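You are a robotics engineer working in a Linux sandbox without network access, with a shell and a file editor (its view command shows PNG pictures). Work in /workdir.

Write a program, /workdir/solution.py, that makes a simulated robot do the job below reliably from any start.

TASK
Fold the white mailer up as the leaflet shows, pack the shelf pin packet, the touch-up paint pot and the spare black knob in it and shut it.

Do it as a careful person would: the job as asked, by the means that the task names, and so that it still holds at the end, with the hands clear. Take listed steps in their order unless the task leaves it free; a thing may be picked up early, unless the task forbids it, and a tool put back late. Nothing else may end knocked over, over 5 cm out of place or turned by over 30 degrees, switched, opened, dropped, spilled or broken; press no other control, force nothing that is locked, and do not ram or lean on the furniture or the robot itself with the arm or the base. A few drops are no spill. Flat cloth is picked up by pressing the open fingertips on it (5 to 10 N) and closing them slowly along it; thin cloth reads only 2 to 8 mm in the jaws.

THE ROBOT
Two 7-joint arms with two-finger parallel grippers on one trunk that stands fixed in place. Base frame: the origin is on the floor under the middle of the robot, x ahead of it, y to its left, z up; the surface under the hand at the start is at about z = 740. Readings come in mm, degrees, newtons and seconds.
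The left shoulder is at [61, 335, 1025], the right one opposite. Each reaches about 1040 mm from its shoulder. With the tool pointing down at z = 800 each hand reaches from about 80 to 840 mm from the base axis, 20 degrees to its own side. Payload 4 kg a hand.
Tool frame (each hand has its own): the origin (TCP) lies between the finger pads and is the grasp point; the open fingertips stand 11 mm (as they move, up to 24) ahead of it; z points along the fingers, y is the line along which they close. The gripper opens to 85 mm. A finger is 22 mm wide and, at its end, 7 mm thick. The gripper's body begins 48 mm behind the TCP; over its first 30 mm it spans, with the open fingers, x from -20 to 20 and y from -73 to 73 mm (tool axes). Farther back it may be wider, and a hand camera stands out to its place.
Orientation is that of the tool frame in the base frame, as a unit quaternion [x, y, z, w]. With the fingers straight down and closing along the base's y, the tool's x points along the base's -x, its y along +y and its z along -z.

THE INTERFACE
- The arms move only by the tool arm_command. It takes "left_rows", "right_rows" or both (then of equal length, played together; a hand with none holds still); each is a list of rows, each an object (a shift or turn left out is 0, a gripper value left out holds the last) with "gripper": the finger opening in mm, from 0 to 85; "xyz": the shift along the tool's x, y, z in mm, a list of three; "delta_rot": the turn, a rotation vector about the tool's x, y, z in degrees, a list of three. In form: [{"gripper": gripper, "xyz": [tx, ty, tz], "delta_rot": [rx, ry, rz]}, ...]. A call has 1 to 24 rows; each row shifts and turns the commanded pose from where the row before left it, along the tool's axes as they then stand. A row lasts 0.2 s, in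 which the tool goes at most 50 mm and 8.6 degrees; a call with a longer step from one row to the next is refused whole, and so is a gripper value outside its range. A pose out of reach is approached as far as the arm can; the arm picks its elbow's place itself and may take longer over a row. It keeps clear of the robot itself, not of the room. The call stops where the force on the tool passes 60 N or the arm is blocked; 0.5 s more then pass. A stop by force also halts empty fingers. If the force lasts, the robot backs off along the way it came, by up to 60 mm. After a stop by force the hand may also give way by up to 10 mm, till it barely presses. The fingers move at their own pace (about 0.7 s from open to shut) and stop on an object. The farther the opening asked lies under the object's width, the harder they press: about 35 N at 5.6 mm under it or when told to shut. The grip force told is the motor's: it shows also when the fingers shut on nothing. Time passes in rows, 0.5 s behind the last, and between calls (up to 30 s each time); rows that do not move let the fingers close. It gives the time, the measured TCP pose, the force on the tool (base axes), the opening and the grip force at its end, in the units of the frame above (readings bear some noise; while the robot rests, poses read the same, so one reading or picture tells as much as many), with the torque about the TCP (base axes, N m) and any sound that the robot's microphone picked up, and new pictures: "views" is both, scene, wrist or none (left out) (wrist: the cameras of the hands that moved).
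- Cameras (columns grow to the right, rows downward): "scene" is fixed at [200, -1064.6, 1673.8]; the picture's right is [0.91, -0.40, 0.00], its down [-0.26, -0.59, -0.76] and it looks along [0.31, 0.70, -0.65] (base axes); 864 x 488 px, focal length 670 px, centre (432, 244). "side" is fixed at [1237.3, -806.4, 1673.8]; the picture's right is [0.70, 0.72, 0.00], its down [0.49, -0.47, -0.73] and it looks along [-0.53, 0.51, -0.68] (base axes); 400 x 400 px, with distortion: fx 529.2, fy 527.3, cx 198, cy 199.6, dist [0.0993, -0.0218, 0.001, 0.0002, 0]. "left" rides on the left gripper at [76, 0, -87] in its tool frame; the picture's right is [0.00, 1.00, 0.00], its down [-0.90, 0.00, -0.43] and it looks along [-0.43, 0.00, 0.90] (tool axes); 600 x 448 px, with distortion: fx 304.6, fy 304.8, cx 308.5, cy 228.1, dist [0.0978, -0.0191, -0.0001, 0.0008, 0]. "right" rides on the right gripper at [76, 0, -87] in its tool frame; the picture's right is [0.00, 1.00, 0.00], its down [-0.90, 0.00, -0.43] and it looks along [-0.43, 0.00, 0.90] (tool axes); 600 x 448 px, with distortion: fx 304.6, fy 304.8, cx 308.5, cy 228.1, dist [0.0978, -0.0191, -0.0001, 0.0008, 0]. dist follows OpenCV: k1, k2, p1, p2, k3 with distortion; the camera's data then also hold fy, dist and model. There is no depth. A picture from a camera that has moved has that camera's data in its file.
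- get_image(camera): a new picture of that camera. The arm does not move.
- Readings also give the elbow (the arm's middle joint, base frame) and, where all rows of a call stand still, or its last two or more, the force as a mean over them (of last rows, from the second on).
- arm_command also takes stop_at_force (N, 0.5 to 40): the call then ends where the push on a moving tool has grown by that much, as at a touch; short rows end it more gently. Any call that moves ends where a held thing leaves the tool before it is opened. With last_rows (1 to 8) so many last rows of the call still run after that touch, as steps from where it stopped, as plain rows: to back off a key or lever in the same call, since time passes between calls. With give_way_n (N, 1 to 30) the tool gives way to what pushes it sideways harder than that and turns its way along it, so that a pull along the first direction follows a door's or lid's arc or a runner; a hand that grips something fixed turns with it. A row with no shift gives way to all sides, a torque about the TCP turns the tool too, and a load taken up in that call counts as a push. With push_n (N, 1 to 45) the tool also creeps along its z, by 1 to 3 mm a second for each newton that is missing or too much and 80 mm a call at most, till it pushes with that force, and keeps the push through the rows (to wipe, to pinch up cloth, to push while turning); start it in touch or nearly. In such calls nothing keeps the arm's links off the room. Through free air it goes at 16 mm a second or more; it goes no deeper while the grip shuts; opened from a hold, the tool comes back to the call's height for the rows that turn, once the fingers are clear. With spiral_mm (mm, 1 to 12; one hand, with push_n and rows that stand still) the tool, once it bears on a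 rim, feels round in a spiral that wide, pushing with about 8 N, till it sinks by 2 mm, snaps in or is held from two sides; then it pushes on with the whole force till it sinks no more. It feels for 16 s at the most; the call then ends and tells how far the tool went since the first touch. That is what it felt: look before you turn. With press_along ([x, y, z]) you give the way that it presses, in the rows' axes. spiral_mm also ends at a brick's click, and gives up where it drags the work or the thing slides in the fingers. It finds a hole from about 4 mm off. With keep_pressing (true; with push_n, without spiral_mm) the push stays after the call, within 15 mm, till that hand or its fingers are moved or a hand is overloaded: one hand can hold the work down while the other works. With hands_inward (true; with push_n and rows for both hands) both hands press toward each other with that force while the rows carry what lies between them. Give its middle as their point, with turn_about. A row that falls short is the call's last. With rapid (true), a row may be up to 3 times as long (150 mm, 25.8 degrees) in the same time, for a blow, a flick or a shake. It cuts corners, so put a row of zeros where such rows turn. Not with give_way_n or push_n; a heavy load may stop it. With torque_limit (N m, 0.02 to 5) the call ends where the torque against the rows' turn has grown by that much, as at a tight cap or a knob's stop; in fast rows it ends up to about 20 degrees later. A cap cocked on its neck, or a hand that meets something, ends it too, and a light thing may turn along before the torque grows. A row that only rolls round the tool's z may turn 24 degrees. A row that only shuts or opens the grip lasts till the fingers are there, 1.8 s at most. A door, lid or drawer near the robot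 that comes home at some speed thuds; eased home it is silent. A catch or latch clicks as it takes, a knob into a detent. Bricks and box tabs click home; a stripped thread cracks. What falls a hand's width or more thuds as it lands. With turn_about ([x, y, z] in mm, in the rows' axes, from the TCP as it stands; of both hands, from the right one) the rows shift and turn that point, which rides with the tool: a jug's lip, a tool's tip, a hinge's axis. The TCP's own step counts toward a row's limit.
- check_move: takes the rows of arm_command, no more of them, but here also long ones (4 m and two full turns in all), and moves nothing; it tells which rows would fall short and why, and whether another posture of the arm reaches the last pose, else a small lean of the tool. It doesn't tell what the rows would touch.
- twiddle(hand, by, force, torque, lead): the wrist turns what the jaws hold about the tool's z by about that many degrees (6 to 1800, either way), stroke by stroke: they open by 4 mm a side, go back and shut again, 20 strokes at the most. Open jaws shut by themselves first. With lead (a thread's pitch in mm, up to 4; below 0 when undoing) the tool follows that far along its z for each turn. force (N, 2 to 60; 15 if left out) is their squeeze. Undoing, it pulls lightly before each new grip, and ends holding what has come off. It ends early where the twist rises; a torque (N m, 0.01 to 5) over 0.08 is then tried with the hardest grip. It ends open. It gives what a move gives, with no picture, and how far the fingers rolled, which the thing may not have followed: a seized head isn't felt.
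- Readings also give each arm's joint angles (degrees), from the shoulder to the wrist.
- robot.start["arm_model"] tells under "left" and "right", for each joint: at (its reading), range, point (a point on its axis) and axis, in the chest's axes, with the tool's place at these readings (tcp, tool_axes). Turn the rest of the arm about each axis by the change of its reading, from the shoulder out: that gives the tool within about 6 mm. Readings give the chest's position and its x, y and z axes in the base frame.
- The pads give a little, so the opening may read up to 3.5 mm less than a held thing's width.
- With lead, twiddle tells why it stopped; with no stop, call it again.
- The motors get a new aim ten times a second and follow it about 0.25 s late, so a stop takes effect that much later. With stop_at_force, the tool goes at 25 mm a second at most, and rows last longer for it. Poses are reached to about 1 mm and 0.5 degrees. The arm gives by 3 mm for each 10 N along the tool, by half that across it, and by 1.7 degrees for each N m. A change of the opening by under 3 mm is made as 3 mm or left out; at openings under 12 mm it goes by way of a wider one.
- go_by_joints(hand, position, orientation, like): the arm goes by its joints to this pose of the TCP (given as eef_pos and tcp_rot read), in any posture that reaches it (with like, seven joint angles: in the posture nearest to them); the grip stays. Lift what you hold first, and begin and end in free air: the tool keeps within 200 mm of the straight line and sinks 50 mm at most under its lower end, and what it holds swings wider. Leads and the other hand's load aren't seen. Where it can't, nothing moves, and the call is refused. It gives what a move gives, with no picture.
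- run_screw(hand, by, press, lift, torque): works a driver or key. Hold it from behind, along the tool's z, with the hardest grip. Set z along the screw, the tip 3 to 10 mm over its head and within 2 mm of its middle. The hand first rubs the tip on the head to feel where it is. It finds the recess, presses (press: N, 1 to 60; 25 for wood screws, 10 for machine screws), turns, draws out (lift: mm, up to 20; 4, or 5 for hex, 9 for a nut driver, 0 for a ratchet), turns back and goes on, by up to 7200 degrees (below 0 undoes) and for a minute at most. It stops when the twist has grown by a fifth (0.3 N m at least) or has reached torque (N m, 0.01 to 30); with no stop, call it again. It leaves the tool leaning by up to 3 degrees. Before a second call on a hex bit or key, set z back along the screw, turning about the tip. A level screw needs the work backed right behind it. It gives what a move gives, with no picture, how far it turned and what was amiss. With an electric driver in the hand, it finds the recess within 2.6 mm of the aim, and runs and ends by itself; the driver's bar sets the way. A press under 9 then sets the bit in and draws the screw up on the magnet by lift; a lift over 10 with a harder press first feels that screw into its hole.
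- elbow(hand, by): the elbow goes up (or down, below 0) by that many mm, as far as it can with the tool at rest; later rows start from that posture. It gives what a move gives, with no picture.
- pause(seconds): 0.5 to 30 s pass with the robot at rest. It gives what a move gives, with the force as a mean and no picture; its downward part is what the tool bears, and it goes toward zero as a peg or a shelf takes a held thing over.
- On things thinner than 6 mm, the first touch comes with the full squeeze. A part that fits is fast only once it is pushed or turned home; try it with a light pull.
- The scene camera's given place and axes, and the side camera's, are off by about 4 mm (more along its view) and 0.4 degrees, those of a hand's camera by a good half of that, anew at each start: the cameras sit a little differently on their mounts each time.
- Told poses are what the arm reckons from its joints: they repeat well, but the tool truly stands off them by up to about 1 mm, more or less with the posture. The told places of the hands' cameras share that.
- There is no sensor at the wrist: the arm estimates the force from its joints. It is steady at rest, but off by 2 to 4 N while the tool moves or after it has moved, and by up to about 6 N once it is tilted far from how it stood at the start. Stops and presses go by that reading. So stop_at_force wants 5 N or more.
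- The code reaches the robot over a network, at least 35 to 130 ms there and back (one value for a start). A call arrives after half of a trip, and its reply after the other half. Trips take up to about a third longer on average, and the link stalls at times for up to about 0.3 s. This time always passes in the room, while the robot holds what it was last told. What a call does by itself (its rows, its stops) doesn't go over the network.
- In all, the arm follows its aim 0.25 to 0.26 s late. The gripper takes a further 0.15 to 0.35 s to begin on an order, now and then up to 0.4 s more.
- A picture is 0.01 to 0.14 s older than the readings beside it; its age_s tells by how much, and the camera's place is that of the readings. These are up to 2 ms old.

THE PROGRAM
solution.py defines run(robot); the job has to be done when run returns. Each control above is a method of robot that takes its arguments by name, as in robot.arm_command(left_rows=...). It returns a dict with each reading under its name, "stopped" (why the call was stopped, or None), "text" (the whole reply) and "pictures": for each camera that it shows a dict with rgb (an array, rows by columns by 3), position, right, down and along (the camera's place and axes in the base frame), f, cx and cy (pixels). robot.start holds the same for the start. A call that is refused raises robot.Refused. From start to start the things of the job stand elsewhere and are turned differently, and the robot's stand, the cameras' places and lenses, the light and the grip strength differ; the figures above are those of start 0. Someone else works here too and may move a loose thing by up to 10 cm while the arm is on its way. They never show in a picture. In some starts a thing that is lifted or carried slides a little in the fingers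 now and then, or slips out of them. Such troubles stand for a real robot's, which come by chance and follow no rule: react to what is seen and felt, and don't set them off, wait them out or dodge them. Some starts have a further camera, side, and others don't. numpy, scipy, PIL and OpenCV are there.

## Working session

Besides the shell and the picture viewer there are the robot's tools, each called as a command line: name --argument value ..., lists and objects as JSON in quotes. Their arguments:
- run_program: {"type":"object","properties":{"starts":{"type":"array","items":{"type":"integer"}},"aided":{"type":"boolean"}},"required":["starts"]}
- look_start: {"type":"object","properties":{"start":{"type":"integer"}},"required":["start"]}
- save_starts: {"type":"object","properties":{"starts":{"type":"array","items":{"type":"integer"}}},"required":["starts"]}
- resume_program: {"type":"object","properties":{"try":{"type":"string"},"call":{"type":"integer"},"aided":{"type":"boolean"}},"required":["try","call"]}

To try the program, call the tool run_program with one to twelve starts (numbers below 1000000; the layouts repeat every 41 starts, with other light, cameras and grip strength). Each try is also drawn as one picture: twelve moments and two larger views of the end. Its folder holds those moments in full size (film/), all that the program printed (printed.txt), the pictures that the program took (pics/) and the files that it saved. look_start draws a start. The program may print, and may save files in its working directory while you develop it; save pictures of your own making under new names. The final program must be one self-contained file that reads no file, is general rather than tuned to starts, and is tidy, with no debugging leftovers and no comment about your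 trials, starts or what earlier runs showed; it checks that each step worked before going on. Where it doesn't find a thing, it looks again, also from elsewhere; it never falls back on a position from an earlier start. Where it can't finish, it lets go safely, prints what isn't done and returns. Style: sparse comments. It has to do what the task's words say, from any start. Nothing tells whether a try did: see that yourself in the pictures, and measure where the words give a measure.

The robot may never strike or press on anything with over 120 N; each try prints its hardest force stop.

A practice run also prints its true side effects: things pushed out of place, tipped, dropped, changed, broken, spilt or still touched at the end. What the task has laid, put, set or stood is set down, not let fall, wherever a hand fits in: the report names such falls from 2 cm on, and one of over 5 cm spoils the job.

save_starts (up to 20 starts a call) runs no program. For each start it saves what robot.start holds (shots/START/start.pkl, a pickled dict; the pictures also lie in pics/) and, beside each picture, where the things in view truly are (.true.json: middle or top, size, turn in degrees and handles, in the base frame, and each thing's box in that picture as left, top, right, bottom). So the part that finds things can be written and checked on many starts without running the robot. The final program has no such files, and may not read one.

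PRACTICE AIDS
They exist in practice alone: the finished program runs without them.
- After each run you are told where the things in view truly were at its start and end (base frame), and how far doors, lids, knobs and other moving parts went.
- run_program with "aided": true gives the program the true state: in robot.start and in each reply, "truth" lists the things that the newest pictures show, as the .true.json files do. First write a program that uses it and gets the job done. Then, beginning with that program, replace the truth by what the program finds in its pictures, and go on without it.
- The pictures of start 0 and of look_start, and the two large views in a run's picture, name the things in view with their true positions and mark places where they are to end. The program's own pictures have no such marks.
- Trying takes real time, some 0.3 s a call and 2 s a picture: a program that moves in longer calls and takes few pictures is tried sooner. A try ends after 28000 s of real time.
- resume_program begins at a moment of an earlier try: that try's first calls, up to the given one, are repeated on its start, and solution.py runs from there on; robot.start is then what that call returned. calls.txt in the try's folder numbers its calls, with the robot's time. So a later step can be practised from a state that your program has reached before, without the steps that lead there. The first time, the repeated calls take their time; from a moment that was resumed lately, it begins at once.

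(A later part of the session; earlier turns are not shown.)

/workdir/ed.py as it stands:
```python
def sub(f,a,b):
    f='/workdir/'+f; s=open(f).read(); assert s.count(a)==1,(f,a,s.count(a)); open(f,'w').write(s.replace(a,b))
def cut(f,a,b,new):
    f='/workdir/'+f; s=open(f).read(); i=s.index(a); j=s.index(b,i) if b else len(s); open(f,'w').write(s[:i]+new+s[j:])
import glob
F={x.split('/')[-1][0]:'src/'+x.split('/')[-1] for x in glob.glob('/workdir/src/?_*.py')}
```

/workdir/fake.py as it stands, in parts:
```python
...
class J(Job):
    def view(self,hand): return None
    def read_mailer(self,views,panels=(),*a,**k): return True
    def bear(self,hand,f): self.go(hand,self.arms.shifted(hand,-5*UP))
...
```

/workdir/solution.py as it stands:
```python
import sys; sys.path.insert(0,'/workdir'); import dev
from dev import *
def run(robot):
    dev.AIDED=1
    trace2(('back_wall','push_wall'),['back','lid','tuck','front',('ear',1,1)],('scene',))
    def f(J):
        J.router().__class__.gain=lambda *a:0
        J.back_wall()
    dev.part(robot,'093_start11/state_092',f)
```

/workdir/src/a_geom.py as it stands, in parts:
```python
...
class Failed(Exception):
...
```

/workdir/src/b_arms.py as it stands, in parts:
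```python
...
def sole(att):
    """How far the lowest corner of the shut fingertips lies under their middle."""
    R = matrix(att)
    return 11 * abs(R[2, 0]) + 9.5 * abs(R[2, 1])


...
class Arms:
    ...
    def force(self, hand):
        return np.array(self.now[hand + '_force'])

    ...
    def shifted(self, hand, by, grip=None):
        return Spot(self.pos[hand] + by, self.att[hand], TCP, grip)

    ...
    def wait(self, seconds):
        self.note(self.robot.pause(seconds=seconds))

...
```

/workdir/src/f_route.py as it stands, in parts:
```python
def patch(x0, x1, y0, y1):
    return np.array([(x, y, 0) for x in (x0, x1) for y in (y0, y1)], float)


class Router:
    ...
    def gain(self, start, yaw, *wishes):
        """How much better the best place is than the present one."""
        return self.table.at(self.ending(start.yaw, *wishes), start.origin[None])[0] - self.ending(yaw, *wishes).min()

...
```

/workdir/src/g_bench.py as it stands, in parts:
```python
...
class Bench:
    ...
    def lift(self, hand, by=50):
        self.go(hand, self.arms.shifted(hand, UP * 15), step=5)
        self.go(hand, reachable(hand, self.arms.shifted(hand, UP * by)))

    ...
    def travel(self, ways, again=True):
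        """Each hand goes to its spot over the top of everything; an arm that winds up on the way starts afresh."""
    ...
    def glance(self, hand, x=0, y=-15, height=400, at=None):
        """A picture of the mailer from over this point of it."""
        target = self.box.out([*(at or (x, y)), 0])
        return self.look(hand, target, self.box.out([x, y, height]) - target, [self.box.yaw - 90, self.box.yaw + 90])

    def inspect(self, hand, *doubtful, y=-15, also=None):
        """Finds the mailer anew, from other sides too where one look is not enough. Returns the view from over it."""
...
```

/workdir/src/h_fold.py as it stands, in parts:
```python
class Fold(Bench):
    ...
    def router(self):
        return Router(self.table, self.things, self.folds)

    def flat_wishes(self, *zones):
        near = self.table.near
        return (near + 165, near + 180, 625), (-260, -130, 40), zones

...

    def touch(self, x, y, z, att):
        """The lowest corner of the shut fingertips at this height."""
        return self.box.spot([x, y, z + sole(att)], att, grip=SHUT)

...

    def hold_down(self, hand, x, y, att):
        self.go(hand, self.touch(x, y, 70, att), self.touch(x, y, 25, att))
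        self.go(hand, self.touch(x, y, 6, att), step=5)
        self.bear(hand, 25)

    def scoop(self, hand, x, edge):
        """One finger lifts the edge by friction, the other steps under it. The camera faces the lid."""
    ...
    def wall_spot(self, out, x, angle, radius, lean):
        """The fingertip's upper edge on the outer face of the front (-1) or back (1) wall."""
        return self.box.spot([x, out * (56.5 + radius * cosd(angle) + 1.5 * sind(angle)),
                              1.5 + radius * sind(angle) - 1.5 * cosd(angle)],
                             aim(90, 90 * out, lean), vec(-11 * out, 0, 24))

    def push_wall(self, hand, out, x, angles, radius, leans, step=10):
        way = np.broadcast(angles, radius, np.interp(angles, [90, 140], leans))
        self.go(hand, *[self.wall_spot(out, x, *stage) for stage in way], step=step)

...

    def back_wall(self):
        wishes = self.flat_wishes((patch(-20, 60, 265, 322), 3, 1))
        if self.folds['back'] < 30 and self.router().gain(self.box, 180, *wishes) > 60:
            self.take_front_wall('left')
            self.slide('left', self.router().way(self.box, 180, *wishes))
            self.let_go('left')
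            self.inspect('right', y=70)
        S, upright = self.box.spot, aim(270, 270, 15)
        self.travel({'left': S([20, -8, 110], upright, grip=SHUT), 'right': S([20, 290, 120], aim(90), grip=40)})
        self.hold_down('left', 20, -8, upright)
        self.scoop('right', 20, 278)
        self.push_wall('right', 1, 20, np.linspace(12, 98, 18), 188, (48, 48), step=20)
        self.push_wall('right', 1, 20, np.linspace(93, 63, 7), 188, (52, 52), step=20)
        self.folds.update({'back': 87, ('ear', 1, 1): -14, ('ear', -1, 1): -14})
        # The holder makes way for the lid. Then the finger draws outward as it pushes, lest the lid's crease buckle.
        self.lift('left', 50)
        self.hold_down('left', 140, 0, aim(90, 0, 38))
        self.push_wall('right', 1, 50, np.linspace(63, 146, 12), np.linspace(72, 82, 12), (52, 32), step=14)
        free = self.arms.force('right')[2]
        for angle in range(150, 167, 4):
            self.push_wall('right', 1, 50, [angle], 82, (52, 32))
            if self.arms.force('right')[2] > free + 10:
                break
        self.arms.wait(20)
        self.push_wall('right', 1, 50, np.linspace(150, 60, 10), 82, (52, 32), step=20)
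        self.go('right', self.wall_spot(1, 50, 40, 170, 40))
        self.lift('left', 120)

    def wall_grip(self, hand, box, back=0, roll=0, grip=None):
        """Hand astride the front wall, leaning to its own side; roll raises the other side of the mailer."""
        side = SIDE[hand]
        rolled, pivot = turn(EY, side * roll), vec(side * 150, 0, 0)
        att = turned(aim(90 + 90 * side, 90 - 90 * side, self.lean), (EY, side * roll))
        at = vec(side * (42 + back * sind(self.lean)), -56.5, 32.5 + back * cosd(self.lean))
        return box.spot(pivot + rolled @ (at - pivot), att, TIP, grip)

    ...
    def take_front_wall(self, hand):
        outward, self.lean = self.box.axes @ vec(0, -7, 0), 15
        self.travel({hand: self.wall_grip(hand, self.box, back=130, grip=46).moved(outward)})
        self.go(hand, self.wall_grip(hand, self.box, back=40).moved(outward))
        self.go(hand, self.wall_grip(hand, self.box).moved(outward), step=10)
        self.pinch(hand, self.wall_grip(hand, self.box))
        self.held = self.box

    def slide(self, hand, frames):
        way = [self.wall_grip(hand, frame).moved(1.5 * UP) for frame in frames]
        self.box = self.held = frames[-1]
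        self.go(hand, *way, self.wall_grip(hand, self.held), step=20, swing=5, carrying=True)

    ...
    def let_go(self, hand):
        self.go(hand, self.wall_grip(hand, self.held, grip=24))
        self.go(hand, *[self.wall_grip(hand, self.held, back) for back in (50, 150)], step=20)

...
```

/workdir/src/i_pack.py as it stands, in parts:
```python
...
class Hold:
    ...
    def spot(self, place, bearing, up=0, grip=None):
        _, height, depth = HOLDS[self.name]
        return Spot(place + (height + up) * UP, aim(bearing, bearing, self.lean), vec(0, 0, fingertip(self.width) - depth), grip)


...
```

resume_program --try "093_start11" --call 92 --aided true

```text
start 11: the program ran to its end; ended at 325 s after 69 calls; force stops 0; side effects: none; picture: runs/102_start11/film.png
truly, at the start (base frame, mm): white mailer middle [497.0, -114.0, 741.0], turned -82.0 degrees; shelf pin packet middle [713.0, 190.0, 750.0], turned 58.0 degrees; white mailer inside top [501.0, -113.0, 743.0], turned -82.0 degrees; touch-up paint pot middle [641.0, 102.0, 755.0], turned -179.0 degrees; spare black knob middle [583.0, 137.0, 752.0], turned -2.0 degrees; white mailer right outer wall middle [513.0, -230.0, 741.0], turned to -0.0 degrees (shut 90.0, open 0.0); white mailer right back ear middle [596.0, -211.0, 741.0], turned to 0.0 degrees (shut 90.0, open 0.0); white mailer right wall top middle [517.0, -263.0, 741.0], turned to 0.0 degrees (shut 90.0, open 0.0); white mailer back wall middle [583.0, -102.0, 741.0], turned to -0.0 degrees (shut 90.0, open 0.0); white mailer right front ear middle [428.0, -234.0, 741.0], turned to -0.0 degrees (shut 90.0, open 0.0); white mailer front wall middle [412.0, -125.0, 741.0], turned to 0.0 degrees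 (shut 90.0, open 0.0); white mailer right inner wall middle [521.0, -295.0, 741.0], turned to 0.0 degrees (shut 90.0, open 0.0); white mailer right lid wing middle [680.0, -189.0, 741.0], turned to 0.0 degrees (shut 90.0, open 0.0); white mailer lid middle [666.0, -91.0, 741.0], turned to -0.0 degrees (shut 90.0, open 0.0); white mailer left outer wall middle [481.0, 3.0, 741.0], turned to -0.0 degrees (shut 90.0, open 0.0); white mailer left back ear middle [566.0, 7.0, 741.0], turned to 0.0 degrees (shut 90.0, open 0.0)
truly, at the end (base frame, mm): white mailer middle [509.0, 8.0, 742.0], turned -173.0 degrees; shelf pin packet middle [713.0, 190.0, 750.0], turned 58.0 degrees; white mailer inside top [510.0, 4.0, 743.0], turned -173.0 degrees; touch-up paint pot middle [642.0, 104.0, 755.0], turned -179.0 degrees; spare black knob middle [583.0, 137.0, 752.0], turned -2.0 degrees; white mailer right lid wing middle [419.0, -73.0, 855.0], turned to 0.5 degrees (shut 90.0, open 0.0); white mailer right back ear middle [407.0, -66.0, 769.0], turned to -4.1 degrees (shut 90.0, open 0.0); white mailer right wall top middle [359.0, -9.0, 742.0], turned to -0.5 degrees (shut 90.0, open 0.0); white mailer right inner wall middle [327.0, -13.0, 742.0], turned to 0.9 degrees (shut 90.0, open 0.0); white mailer right outer wall middle [392.0, -5.0, 742.0], turned to 0.0 degrees (shut 90.0, open 0.0); white mailer right front ear middle [393.0, 58.0, 769.0], turned to 0.1 degrees (shut 90.0, open 0.0); white mailer lid middle [517.0, -62.0, 855.0], turned to 0.2 degrees (shut 90.0, open 0.0); white mailer tuck flap middle [520.0, -88.0, 925.0], turned to -43.6 degrees (shut 90.0, open 0.0); white mailer back wall middle [516.0, -52.0, 771.0], turned to 83.0 degrees (shut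 90.0, open 0.0); white mailer front wall middle [502.0, 70.0, 770.0], turned to 77.7 degrees (shut 90.0, open 0.0); white mailer left lid wing middle [615.0, -51.0, 855.0], turned to 0.4 degrees (shut 90.0, open 0.0)
truly, parts that move: white mailer right outer wall turns from 90 (shut) to 0 (open) degrees: -0 at the start, -0.1 to 0.1 on the way, 0 at the end; white mailer right back ear turns from 90 (shut) to 0 (open) degrees: 0 at the start, -15.8 to 0.4 on the way, -4.1 at the end; white mailer right wall top turns from 90 (shut) to 0 (open) degrees: 0 at the start, -1 to 0 on the way, -0.5 at the end; white mailer back wall turns from 90 (shut) to 0 (open) degrees: -0 at the start, -0 to 143.2 on the way, 83 at the end; white mailer right front ear turns from 90 (shut) to 0 (open) degrees: -0 at the start, -0 to 0.1 on the way, 0.1 at the end; white mailer front wall turns from 90 (shut) to 0 (open) degrees: 0 at the start, 0 to 78.2 on the way, 77.7 at the end; white mailer right inner wall turns from 90 (shut) to 0 (open) degrees: 0 at the start, 0 to 1.3 on the way, 0.9 at the end; white mailer right lid wing turns from 90 (shut) to 0 (open) degrees: 0 at the start, 0 to 0.5 on the way, 0.5 at the end
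```

```bash
cd /workdir && ./L | cut -c1-200
```

```text
 T#93 back_w 133 box [ 0 -1  2] 0  back=0 lid=0 tuck=0 front=78 e++=0
 T#96 back_w 133 l[ 19.3  -7.5 110.9] F[ 0 -2  0] w4.0 r[ 19.2 291.2 121.4] F[ 1 -1  1] w40.0 box [ 0 -1  2] 0  back=0 lid=0 tuck=0 front=78 e++=0
 T#98 back_w 134 l[19.8 -7.4 28.2] F[-4 -1  0] w4.0 box [ 0 -1  2] 0  back=0 lid=0 tuck=0 front=78 e++=0
 T#100 back_w 134 l[20.2 -8.1  9.4] F[-2  0  2] w4.0 box [ 0 -1  2] 0  back=0 lid=0 tuck=0 front=78 e++=0
 T#102 back_w 134 l[18.8 -7.4  5.4] F[ 0 -2  8] w0.0 box [ 0 -1  1] 0  back=0 lid=0 tuck=0 front=78 e++=0
 T#104 back_w 134 l[18.8 -7.4  5.2] F[ 3 -4 17] w0.0 box [ 0 -1  1] 0  back=0 lid=0 tuck=0 front=78 e++=0
 T#106 back_w 134 l[18.8 -7.4  5.1] F[ 5 -6 25] w0.0 box [ 0 -1  1] 0  back=0 lid=0 tuck=0 front=78 e++=0
 T#108 back_w 135 r[ 21.4 302.7  11.3] F[ 0 -2  1] w40.0 box [ 0 -1  1] 0  back=0 lid=-0 tuck=0 front=78 e++=0
 T#111 back_w 135 r[ 18.9 272.7  10. ] F[ 0 -1 -1] w40.0 box [ 0 -1  1] 0  back=4 lid=4 tuck=1 front=78 e++=0
 T#113 back_w 135 r[ 19.5 257.   22.7] F[ 2 -1 -1] w0.0 box [ 0 -1  1] 0  back=7 lid=6 tuck=2 front=78 e++=0
 T#116 push_w 104 r[ 20.3  39.5 180.1] F[ 1 -1  0] w0.0 box [-1 -1  1] 0  back=92 lid=8 tuck=2 front=78 e++=0
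 T#120 push_w 104 r[ 19.9 150.  159.6] F[ 0 -1  0] w2.4 box [-1 -5  1] 0  back=60 lid=3 tuck=2 front=78 e++=0
 T#124 back_w 140 l[19.7 -8.2  6.4] F[-2 -1  0] w4.0 box [ -2 -10   2] 0  back=58 lid=2 tuck=2 front=78 e++=0
 T#126 back_w 140 l[20.1 -8.6 56.4] F[0 0 0] w3.5 box [ -3 -18   3] -1 2 back=54 lid=2 tuck=2 front=78 e++=0
 T#130 back_w 141 l[140.2   0.2  31.2] F[-2  0  0] w3.5 box [ -3 -26   3] -1 1 back=53 lid=2 tuck=2 front=78 e++=0
 T#132 back_w 141 l[140.6   0.2  12.5] F[-3  0  3] w3.5 box [ -3 -26   3] -1 1 back=53 lid=2 tuck=2 front=78 e++=0
 T#134 back_w 141 l[140.7   0.4   6.2] F[-1 -2  7] w3.5 box [ -3 -27   2] -1  back=54 lid=2 tuck=2 front=78 e++=0
 T#136 back_w 141 l[141.6   0.8   4. ] F[ 2 -1 12] w4.5 box [ -5 -27   2] 0  back=54 lid=2 tuck=2 front=78 e++=0
 T#138 back_w 141 l[141.8   0.9   3.7] F[ 3 -4 21] w5.1 box [ -5 -27   2] 0  back=54 lid=2 tuck=2 front=78 e++=0
 T#140 back_w 141 l[142.1   1.1   3.4] F[ 5 -5 27] w6.7 box [ -5 -27   2] 0  back=54 lid=2 tuck=2 front=78 e++=0
 T#143 push_w 104 r[50.9 -1.  43.6] F[0 0 3] w3.2 box [ -2 -43   2] 5  back=123 lid=-0 tuck=-44 front=78 e++=-1
 T#145 push_w 104 r[51.  -4.9 39.7] F[0 0 3] w3.2 box [ -2 -43   2] 5  back=129 lid=-0 tuck=-44 front=78 e++=-1
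 T#147 push_w 104 r[50.8 -8.2 34.4] F[0 0 4] w3.5 box [ -2 -43   2] 5  back=135 lid=-0 tuck=-44 front=78 e++=-1
 T#149 push_w 104 r[50.7 -9.6 31.5] F[0 1 8] w3.5 box [ -2 -43   2] 5  back=138 lid=-0 tuck=-44 front=78 e++=-3
 T#151 push_w 104 r[ 51.  -11.9  28.8] F[ 1  1 15] w2.9 box [ -2 -43   2] 5  back=142 lid=-0 tuck=-44 front=78 e++=-9
 T#155 push_w 104 r[ 50.1 105.6  63.8] F[ 0 -2  1] w4.0 box [ -2 -45   2] 6  back=84 lid=0 tuck=-44 front=78 e++=-4
 T#157 back_w 150 r[ 49.2 195.4 103.2] F[ 0 -2  0] w4.0 box [ -2 -45   2] 6  back=84 lid=0 tuck=-44 front=78 e++=-4
 T#159 back_w 151 l[139.3   1.2   5.3] F[-1  0  3] w4.0 box [ -3 -45   2] 6  back=83 lid=0 tuck=-44 front=78 e++=-4
 T#161 back_w 151 l[138.8   0.3 124.7] F[ 0  2 -1] w3.5 box [ -2 -45   2] 6  back=83 lid=0 tuck=-44 front=78 e++=-4
```

```bash
cd /workdir && ./R - <<'E'
from ed import *
cut(F['h'],"    def back_wall(self):","    def wall_grip(",'''    def hold_side(self):
        """Two fingertips on the flat side wall keep the mailer from turning, clear of the lid's way."""
        self.hold_down('left', 138, -18, aim(0, 0, 32), 36)

    def raise_lid(self):
        wishes = self.flat_wishes((patch(-20, 60, 265, 322), 3, 1))
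        if self.router().gain(self.box, 180, *wishes) > 60:
            self.take_front_wall('left')
            self.slide('left', self.router().way(self.box, 180, *wishes))
            self.let_go('left')
            self.inspect('right', y=70)
        S, leaning = self.box.spot, aim(90, 0, 38)
        self.travel({'left': S([20, -15, 110], leaning, grip=SHUT), 'right': S([20, 290, 120], aim(90), grip=40)})
        self.hold_down('left', 20, -15, leaning)
        self.scoop('right', 20, 278)
        self.go('left', self.touch(20, -15, -1, leaning), step=3)
        self.go('left', self.touch(20, -15, 14, leaning), step=0.75)
        self.go('left', self.arms.shifted('left', UP * 30))
        self.hold_side()
        self.folds['back'] = 65
        self.push_wall('right', 1, 20, np.linspace(12, 114, 20), 188, (48, 48), step=20)
        self.push_wall('right', 1, 20, np.linspace(105, 45, 8), 188, (52, 52), step=20)
        self.go('right', self.wall_spot(1, 20, 45, 280, 52))

    def back_wall(self):
        """The lid serves as a lever at first; the last of the crease needs a push close to it."""
        if self.folds['back'] < 40:
            self.raise_lid()
        else:
            self.travel({'left': self.box.spot([200, -18, 110], aim(0, 0, 32))})
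            self.hold_side()
        if not self.read_mailer([self.glance('right', -30, -15)], [['back']], 40, 12, 0.5) or self.folds['back'] < 40:
            raise Failed('the lid did not come up')
        self.travel({'right': self.wall_spot(1, 50, 35, 230, 52)})
        self.folds.update({'back': 87, ('ear', 1, 1): -14, ('ear', -1, 1): -14})
        # The finger draws outward as it pushes, lest the lid's own crease buckle.
        self.push_wall('right', 1, 50, np.linspace(35, 146, 15), np.linspace(72, 80, 15), (52, 32), step=14)
        free = self.arms.force('right')[2]
        for angle in range(150, 167, 4):
            self.push_wall('right', 1, 50, [angle], 80, (52, 32))
            if self.arms.force('right')[2] > free + 10:
                break
        self.arms.wait(20)
        self.push_wall('right', 1, 50, np.linspace(150, 60, 10), 80, (52, 32), step=20)
        self.go('right', self.wall_spot(1, 50, 40, 170, 40))
        self.lift('left', 120)

''')
sub(F['h'],'''    def touch(self, x, y, z, att):
        """The lowest corner of the shut fingertips at this height."""
        return self.box.spot([x, y, z + sole(att)], att, grip=SHUT)''','''    def touch(self, x, y, z, att, grip=SHUT):
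        """The lowest corner of the fingertips at this height."""
        return self.box.spot([x, y, z + sole(att)], att, grip=grip)''')
sub(F['h'],'''    def hold_down(self, hand, x, y, att):
        self.go(hand, self.touch(x, y, 70, att), self.touch(x, y, 25, att))
        self.go(hand, self.touch(x, y, 6, att), step=5)''','''    def hold_down(self, hand, x, y, att, grip=SHUT):
        self.go(hand, self.touch(x, y, 70, att, grip), self.touch(x, y, 25, att, grip))
        self.go(hand, self.touch(x, y, 6, att, grip), step=5)''')
E
sed -i 's/    def read_mailer(self,views,panels=(),\*a,\*\*k): return True/    def read_mailer(self,views,panels=(),*a,**k): return True/' fake.py
OMP_NUM_THREADS=1 timeout 500 ./R fake.py | grep -v settles | tail; sed -i "s/trace2(('back_wall','push_wall')/trace2(('back_wall','push_wall','raise_lid')/" solution.py
```

```text
  8 s9 j7 left pick/travel [  60.8   49.4    6.2   50.2   -8.4   42.8 -174.2] 0
```

resume_program --try "093_start11" --call 92 --aided true

```text
start 11: the program ran to its end; ended at 344 s after 80 calls; force stops 0; side effects: none; picture: runs/103_start11/film.png
truly, at the start (base frame, mm): white mailer middle [497.0, -114.0, 741.0], turned -82.0 degrees; shelf pin packet middle [713.0, 190.0, 750.0], turned 58.0 degrees; white mailer inside top [501.0, -113.0, 743.0], turned -82.0 degrees; touch-up paint pot middle [641.0, 102.0, 755.0], turned -179.0 degrees; spare black knob middle [583.0, 137.0, 752.0], turned -2.0 degrees; white mailer right outer wall middle [513.0, -230.0, 741.0], turned to -0.0 degrees (shut 90.0, open 0.0); white mailer right back ear middle [596.0, -211.0, 741.0], turned to 0.0 degrees (shut 90.0, open 0.0); white mailer right wall top middle [517.0, -263.0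, 741.0], turned to 0.0 degrees (shut 90.0, open 0.0); white mailer back wall middle [583.0, -102.0, 741.0], turned to -0.0 degrees (shut 90.0, open 0.0); white mailer right front ear middle [428.0, -234.0, 741.0], turned to -0.0 degrees (shut 90.0, open 0.0); white mailer front wall middle [412.0, -125.0, 741.0], turned to 0.0 degrees (shut 90.0, open 0.0); white mailer right inner wall middle [521.0, -295.0, 741.0], turned to 0.0 degrees (shut 90.0, open 0.0); white mailer right lid wing middle [680.0, -189.0, 741.0], turned to 0.0 degrees (shut 90.0, open 0.0); white mailer lid middle [666.0, -91.0, 741.0], turned to -0.0 degrees (shut 90.0, open 0.0); white mailer left outer wall middle [481.0, 3.0, 741.0], turned to -0.0 degrees (shut 90.0, open 0.0); white mailer left back ear middle [566.0, 7.0, 741.0], turned to 0.0 degrees (shut 90.0, open 0.0)
truly, at the end (base frame, mm): white mailer middle [507.0, -2.0, 742.0], turned -173.0 degrees; shelf pin packet middle [713.0, 190.0, 750.0], turned 58.0 degrees; white mailer inside top [508.0, -6.0, 743.0], turned -173.0 degrees; touch-up paint pot middle [641.0, 102.0, 755.0], turned -179.0 degrees; spare black knob middle [583.0, 137.0, 752.0], turned -2.0 degrees; white mailer right lid wing middle [414.0, -50.0, 853.0], turned to 0.5 degrees (shut 90.0, open 0.0); white mailer right back ear middle [407.0, -78.0, 770.0], turned to -16.2 degrees (shut 90.0, open 0.0); white mailer right front ear middle [390.0, 48.0, 769.0], turned to 0.1 degrees (shut 90.0, open 0.0); white mailer right wall top middle [357.0, -21.0, 742.0], turned to 0.2 degrees (shut 90.0, open 0.0); white mailer right inner wall middle [325.0, -25.0, 742.0], turned to 0.6 degrees (shut 90.0, open 0.0); white mailer right outer wall middle [390.0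, -17.0, 742.0], turned to -0.0 degrees (shut 90.0, open 0.0); white mailer tuck flap middle [509.0, -13.0, 929.0], turned to -4.2 degrees (shut 90.0, open 0.0); white mailer lid middle [512.0, -38.0, 852.0], turned to 18.2 degrees (shut 90.0, open 0.0); white mailer back wall middle [514.0, -57.0, 771.0], turned to 91.5 degrees (shut 90.0, open 0.0); white mailer front wall middle [499.0, 63.0, 769.0], turned to 73.4 degrees (shut 90.0, open 0.0); white mailer left lid wing middle [610.0, -25.0, 853.0], turned to 0.4 degrees (shut 90.0, open 0.0)
truly, parts that move: white mailer right outer wall turns from 90 (shut) to 0 (open) degrees: -0 at the start, -0.1 to -0 on the way, -0 at the end; white mailer right back ear turns from 90 (shut) to 0 (open) degrees: 0 at the start, -32.9 to 0.4 on the way, -16.2 at the end; white mailer right wall top turns from 90 (shut) to 0 (open) degrees: 0 at the start, 0 to 2.4 on the way, 0.2 at the end; white mailer back wall turns from 90 (shut) to 0 (open) degrees: -0 at the start, -0 to 149.3 on the way, 91.5 at the end; white mailer right front ear turns from 90 (shut) to 0 (open) degrees: -0 at the start, -0 to 0.1 on the way, 0.1 at the end; white mailer front wall turns from 90 (shut) to 0 (open) degrees: 0 at the start, 0 to 78.2 on the way, 73.4 at the end; white mailer right inner wall turns from 90 (shut) to 0 (open) degrees: 0 at the start, 0 to 0.7 on the way, 0.6 at the end; white mailer right lid wing turns from 90 (shut) to 0 (open) degrees: 0 at the start, 0 to 0.5 on the way, 0.5 at the end
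```

```bash
cd /workdir && ./L | cut -c1-200 | tail -n +9 | sed 's/front=78//'
```

```text
 T#110 raise_ 138 l[ 20.8 -12.9   3.4] F[ 9 -4 28] w6.7 box [-3  0  1] 0  back=0 lid=0 tuck=0  e++=0
 T#112 raise_ 139 r[ 21.3 302.4  11.4] F[-1 -1  2] w40.0 box [-3  0  1] 0  back=0 lid=-0 tuck=0  e++=0
 T#115 raise_ 139 r[ 18.9 272.8  10.6] F[ 0 -1 -1] w40.0 box [-4  0  1] 0  back=5 lid=4 tuck=1  e++=0
 T#117 raise_ 139 r[ 19.6 256.9  22.6] F[1 0 0] w0.0 box [-4  0  1] 0  back=8 lid=6 tuck=2  e++=0
 T#119 raise_ 140 l[ 19.1 -14.7   5.9] F[-1  1  2] w4.0 box [-3 -1  2] 0 1 back=7 lid=5 tuck=2  e++=0
 T#121 raise_ 141 l[ 19.6 -15.   20.9] F[0 2 0] w4.0 box [-1 -3  6] 0 4 back=3 lid=3 tuck=2  e++=0
 T#123 raise_ 142 l[ 19.1 -14.7  51.1] F[-1  1  1] w4.0 box [-1 -3  6] 0 4 back=3 lid=3 tuck=2  e++=0
 T#126 raise_ 143 l[137.7 -17.9  31. ] F[-1  1  1] w36.0 box [ -1 -13   6] 0 4 back=2 lid=2 tuck=2  e++=0
 T#128 raise_ 143 l[138.  -17.9  12.5] F[-2  0  3] w36.0 box [ -1 -13   5] 0 4 back=3 lid=2 tuck=2  e++=0
 T#130 raise_ 143 l[137.9 -17.5   7.5] F[ 0 -2 11] w36.5 box [ -1 -13   2] 0  back=6 lid=5 tuck=2  e++=0
 T#132 raise_ 143 l[137.8 -17.2   7.2] F[ 1 -2 21] w37.1 box [ -1 -13   2] 0  back=6 lid=5 tuck=2  e++=0
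 T#134 raise_ 143 l[137.9 -17.2   7.1] F[ 2 -3 26] w37.6 box [ -1 -13   2] 0  back=6 lid=5 tuck=2  e++=0
 T#137 push_w 104 r[ 20.3 -11.3 165. ] F[ 1 -1  1] w4.0 box [ -2 -18   2] 1  back=102 lid=10 tuck=2  e++=0
 T#139 push_w 104 r[ 20.3 196.9 124.4] F[ 1 -3  1] w4.0 box [ -2 -18   2] 1  back=45 lid=1 tuck=1  e++=0
 T#141 raise_ 147 r[ 19.8 262.2 189.5] F[ 1 -2  1] w4.0 box [ -2 -18   2] 1  back=45 lid=1 tuck=1  e++=0
 T#142 back_w 156 box [ -2 -18   2] 1  back=45 lid=1 tuck=1  e++=0
 T#145 back_w 156 r[-28.9  40.1 276.5] F[-1 -1  0] w4.0 box [ -2 -18   2] 1  back=45 lid=1 tuck=1  e++=0
#148 back_wall 510,-21,-178 q0.94 back=45 | err [ 0.7 -2.1  0.5] bw=45 fw=78
 T#149 back_w 158 box [ 1 -2  2] -0  back=45 lid=1 tuck=1  e++=0
 T#152 back_w 158 r[ 50.3 251.9 122.4] F[ 0 -2  1] w4.0 box [ 1 -2  2] -0  back=45 lid=1 tuck=1  e++=0
 T#155 push_w 104 r[51.   0.6 42.5] F[2 0 6] w4.0 box [  3 -19   1] 5  back=136 lid=22 tuck=-4  e++=-2
 T#157 push_w 104 r[52.5 -2.2 39. ] F[3 1 8] w0.0 box [  3 -19   1] 5  back=140 lid=22 tuck=-4  e++=-8
 T#159 push_w 104 r[52.5 -3.7 36.8] F[ 5  3 13] w0.0 box [  3 -19   1] 5  back=143 lid=20 tuck=-4 front=77 e++=-12
 T#161 push_w 104 r[52.3 -5.4 34.3] F[ 6  6 19] w0.0 box [  3 -19   1] 5  back=146 lid=15 tuck=-4 front=76 e++=-19
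 T#165 push_w 104 r[ 49.5 104.2  62.1] F[ 1 -3  1] w4.0 box [  3 -20   2] 5  back=92 lid=18 tuck=-4 front=73 e++=-16
 T#167 back_w 169 r[ 49.2 195.2 102.4] F[ 1 -2  0] w4.0 box [  3 -20   2] 5  back=92 lid=18 tuck=-4 front=73 e++=-16
 T#170 back_w 170 l[141.   -6.2  10.5] F[0 3 2] w36.0 box [  2 -19   2] 5  back=92 lid=18 tuck=-4 front=73 e++=-16
 T#172 back_w 170 l[140.9  -6.7 130.8] F[ 1 -1  0] w36.0 box [  2 -19   2] 5  back=92 lid=18 tuck=-4 front=73 e++=-16
```

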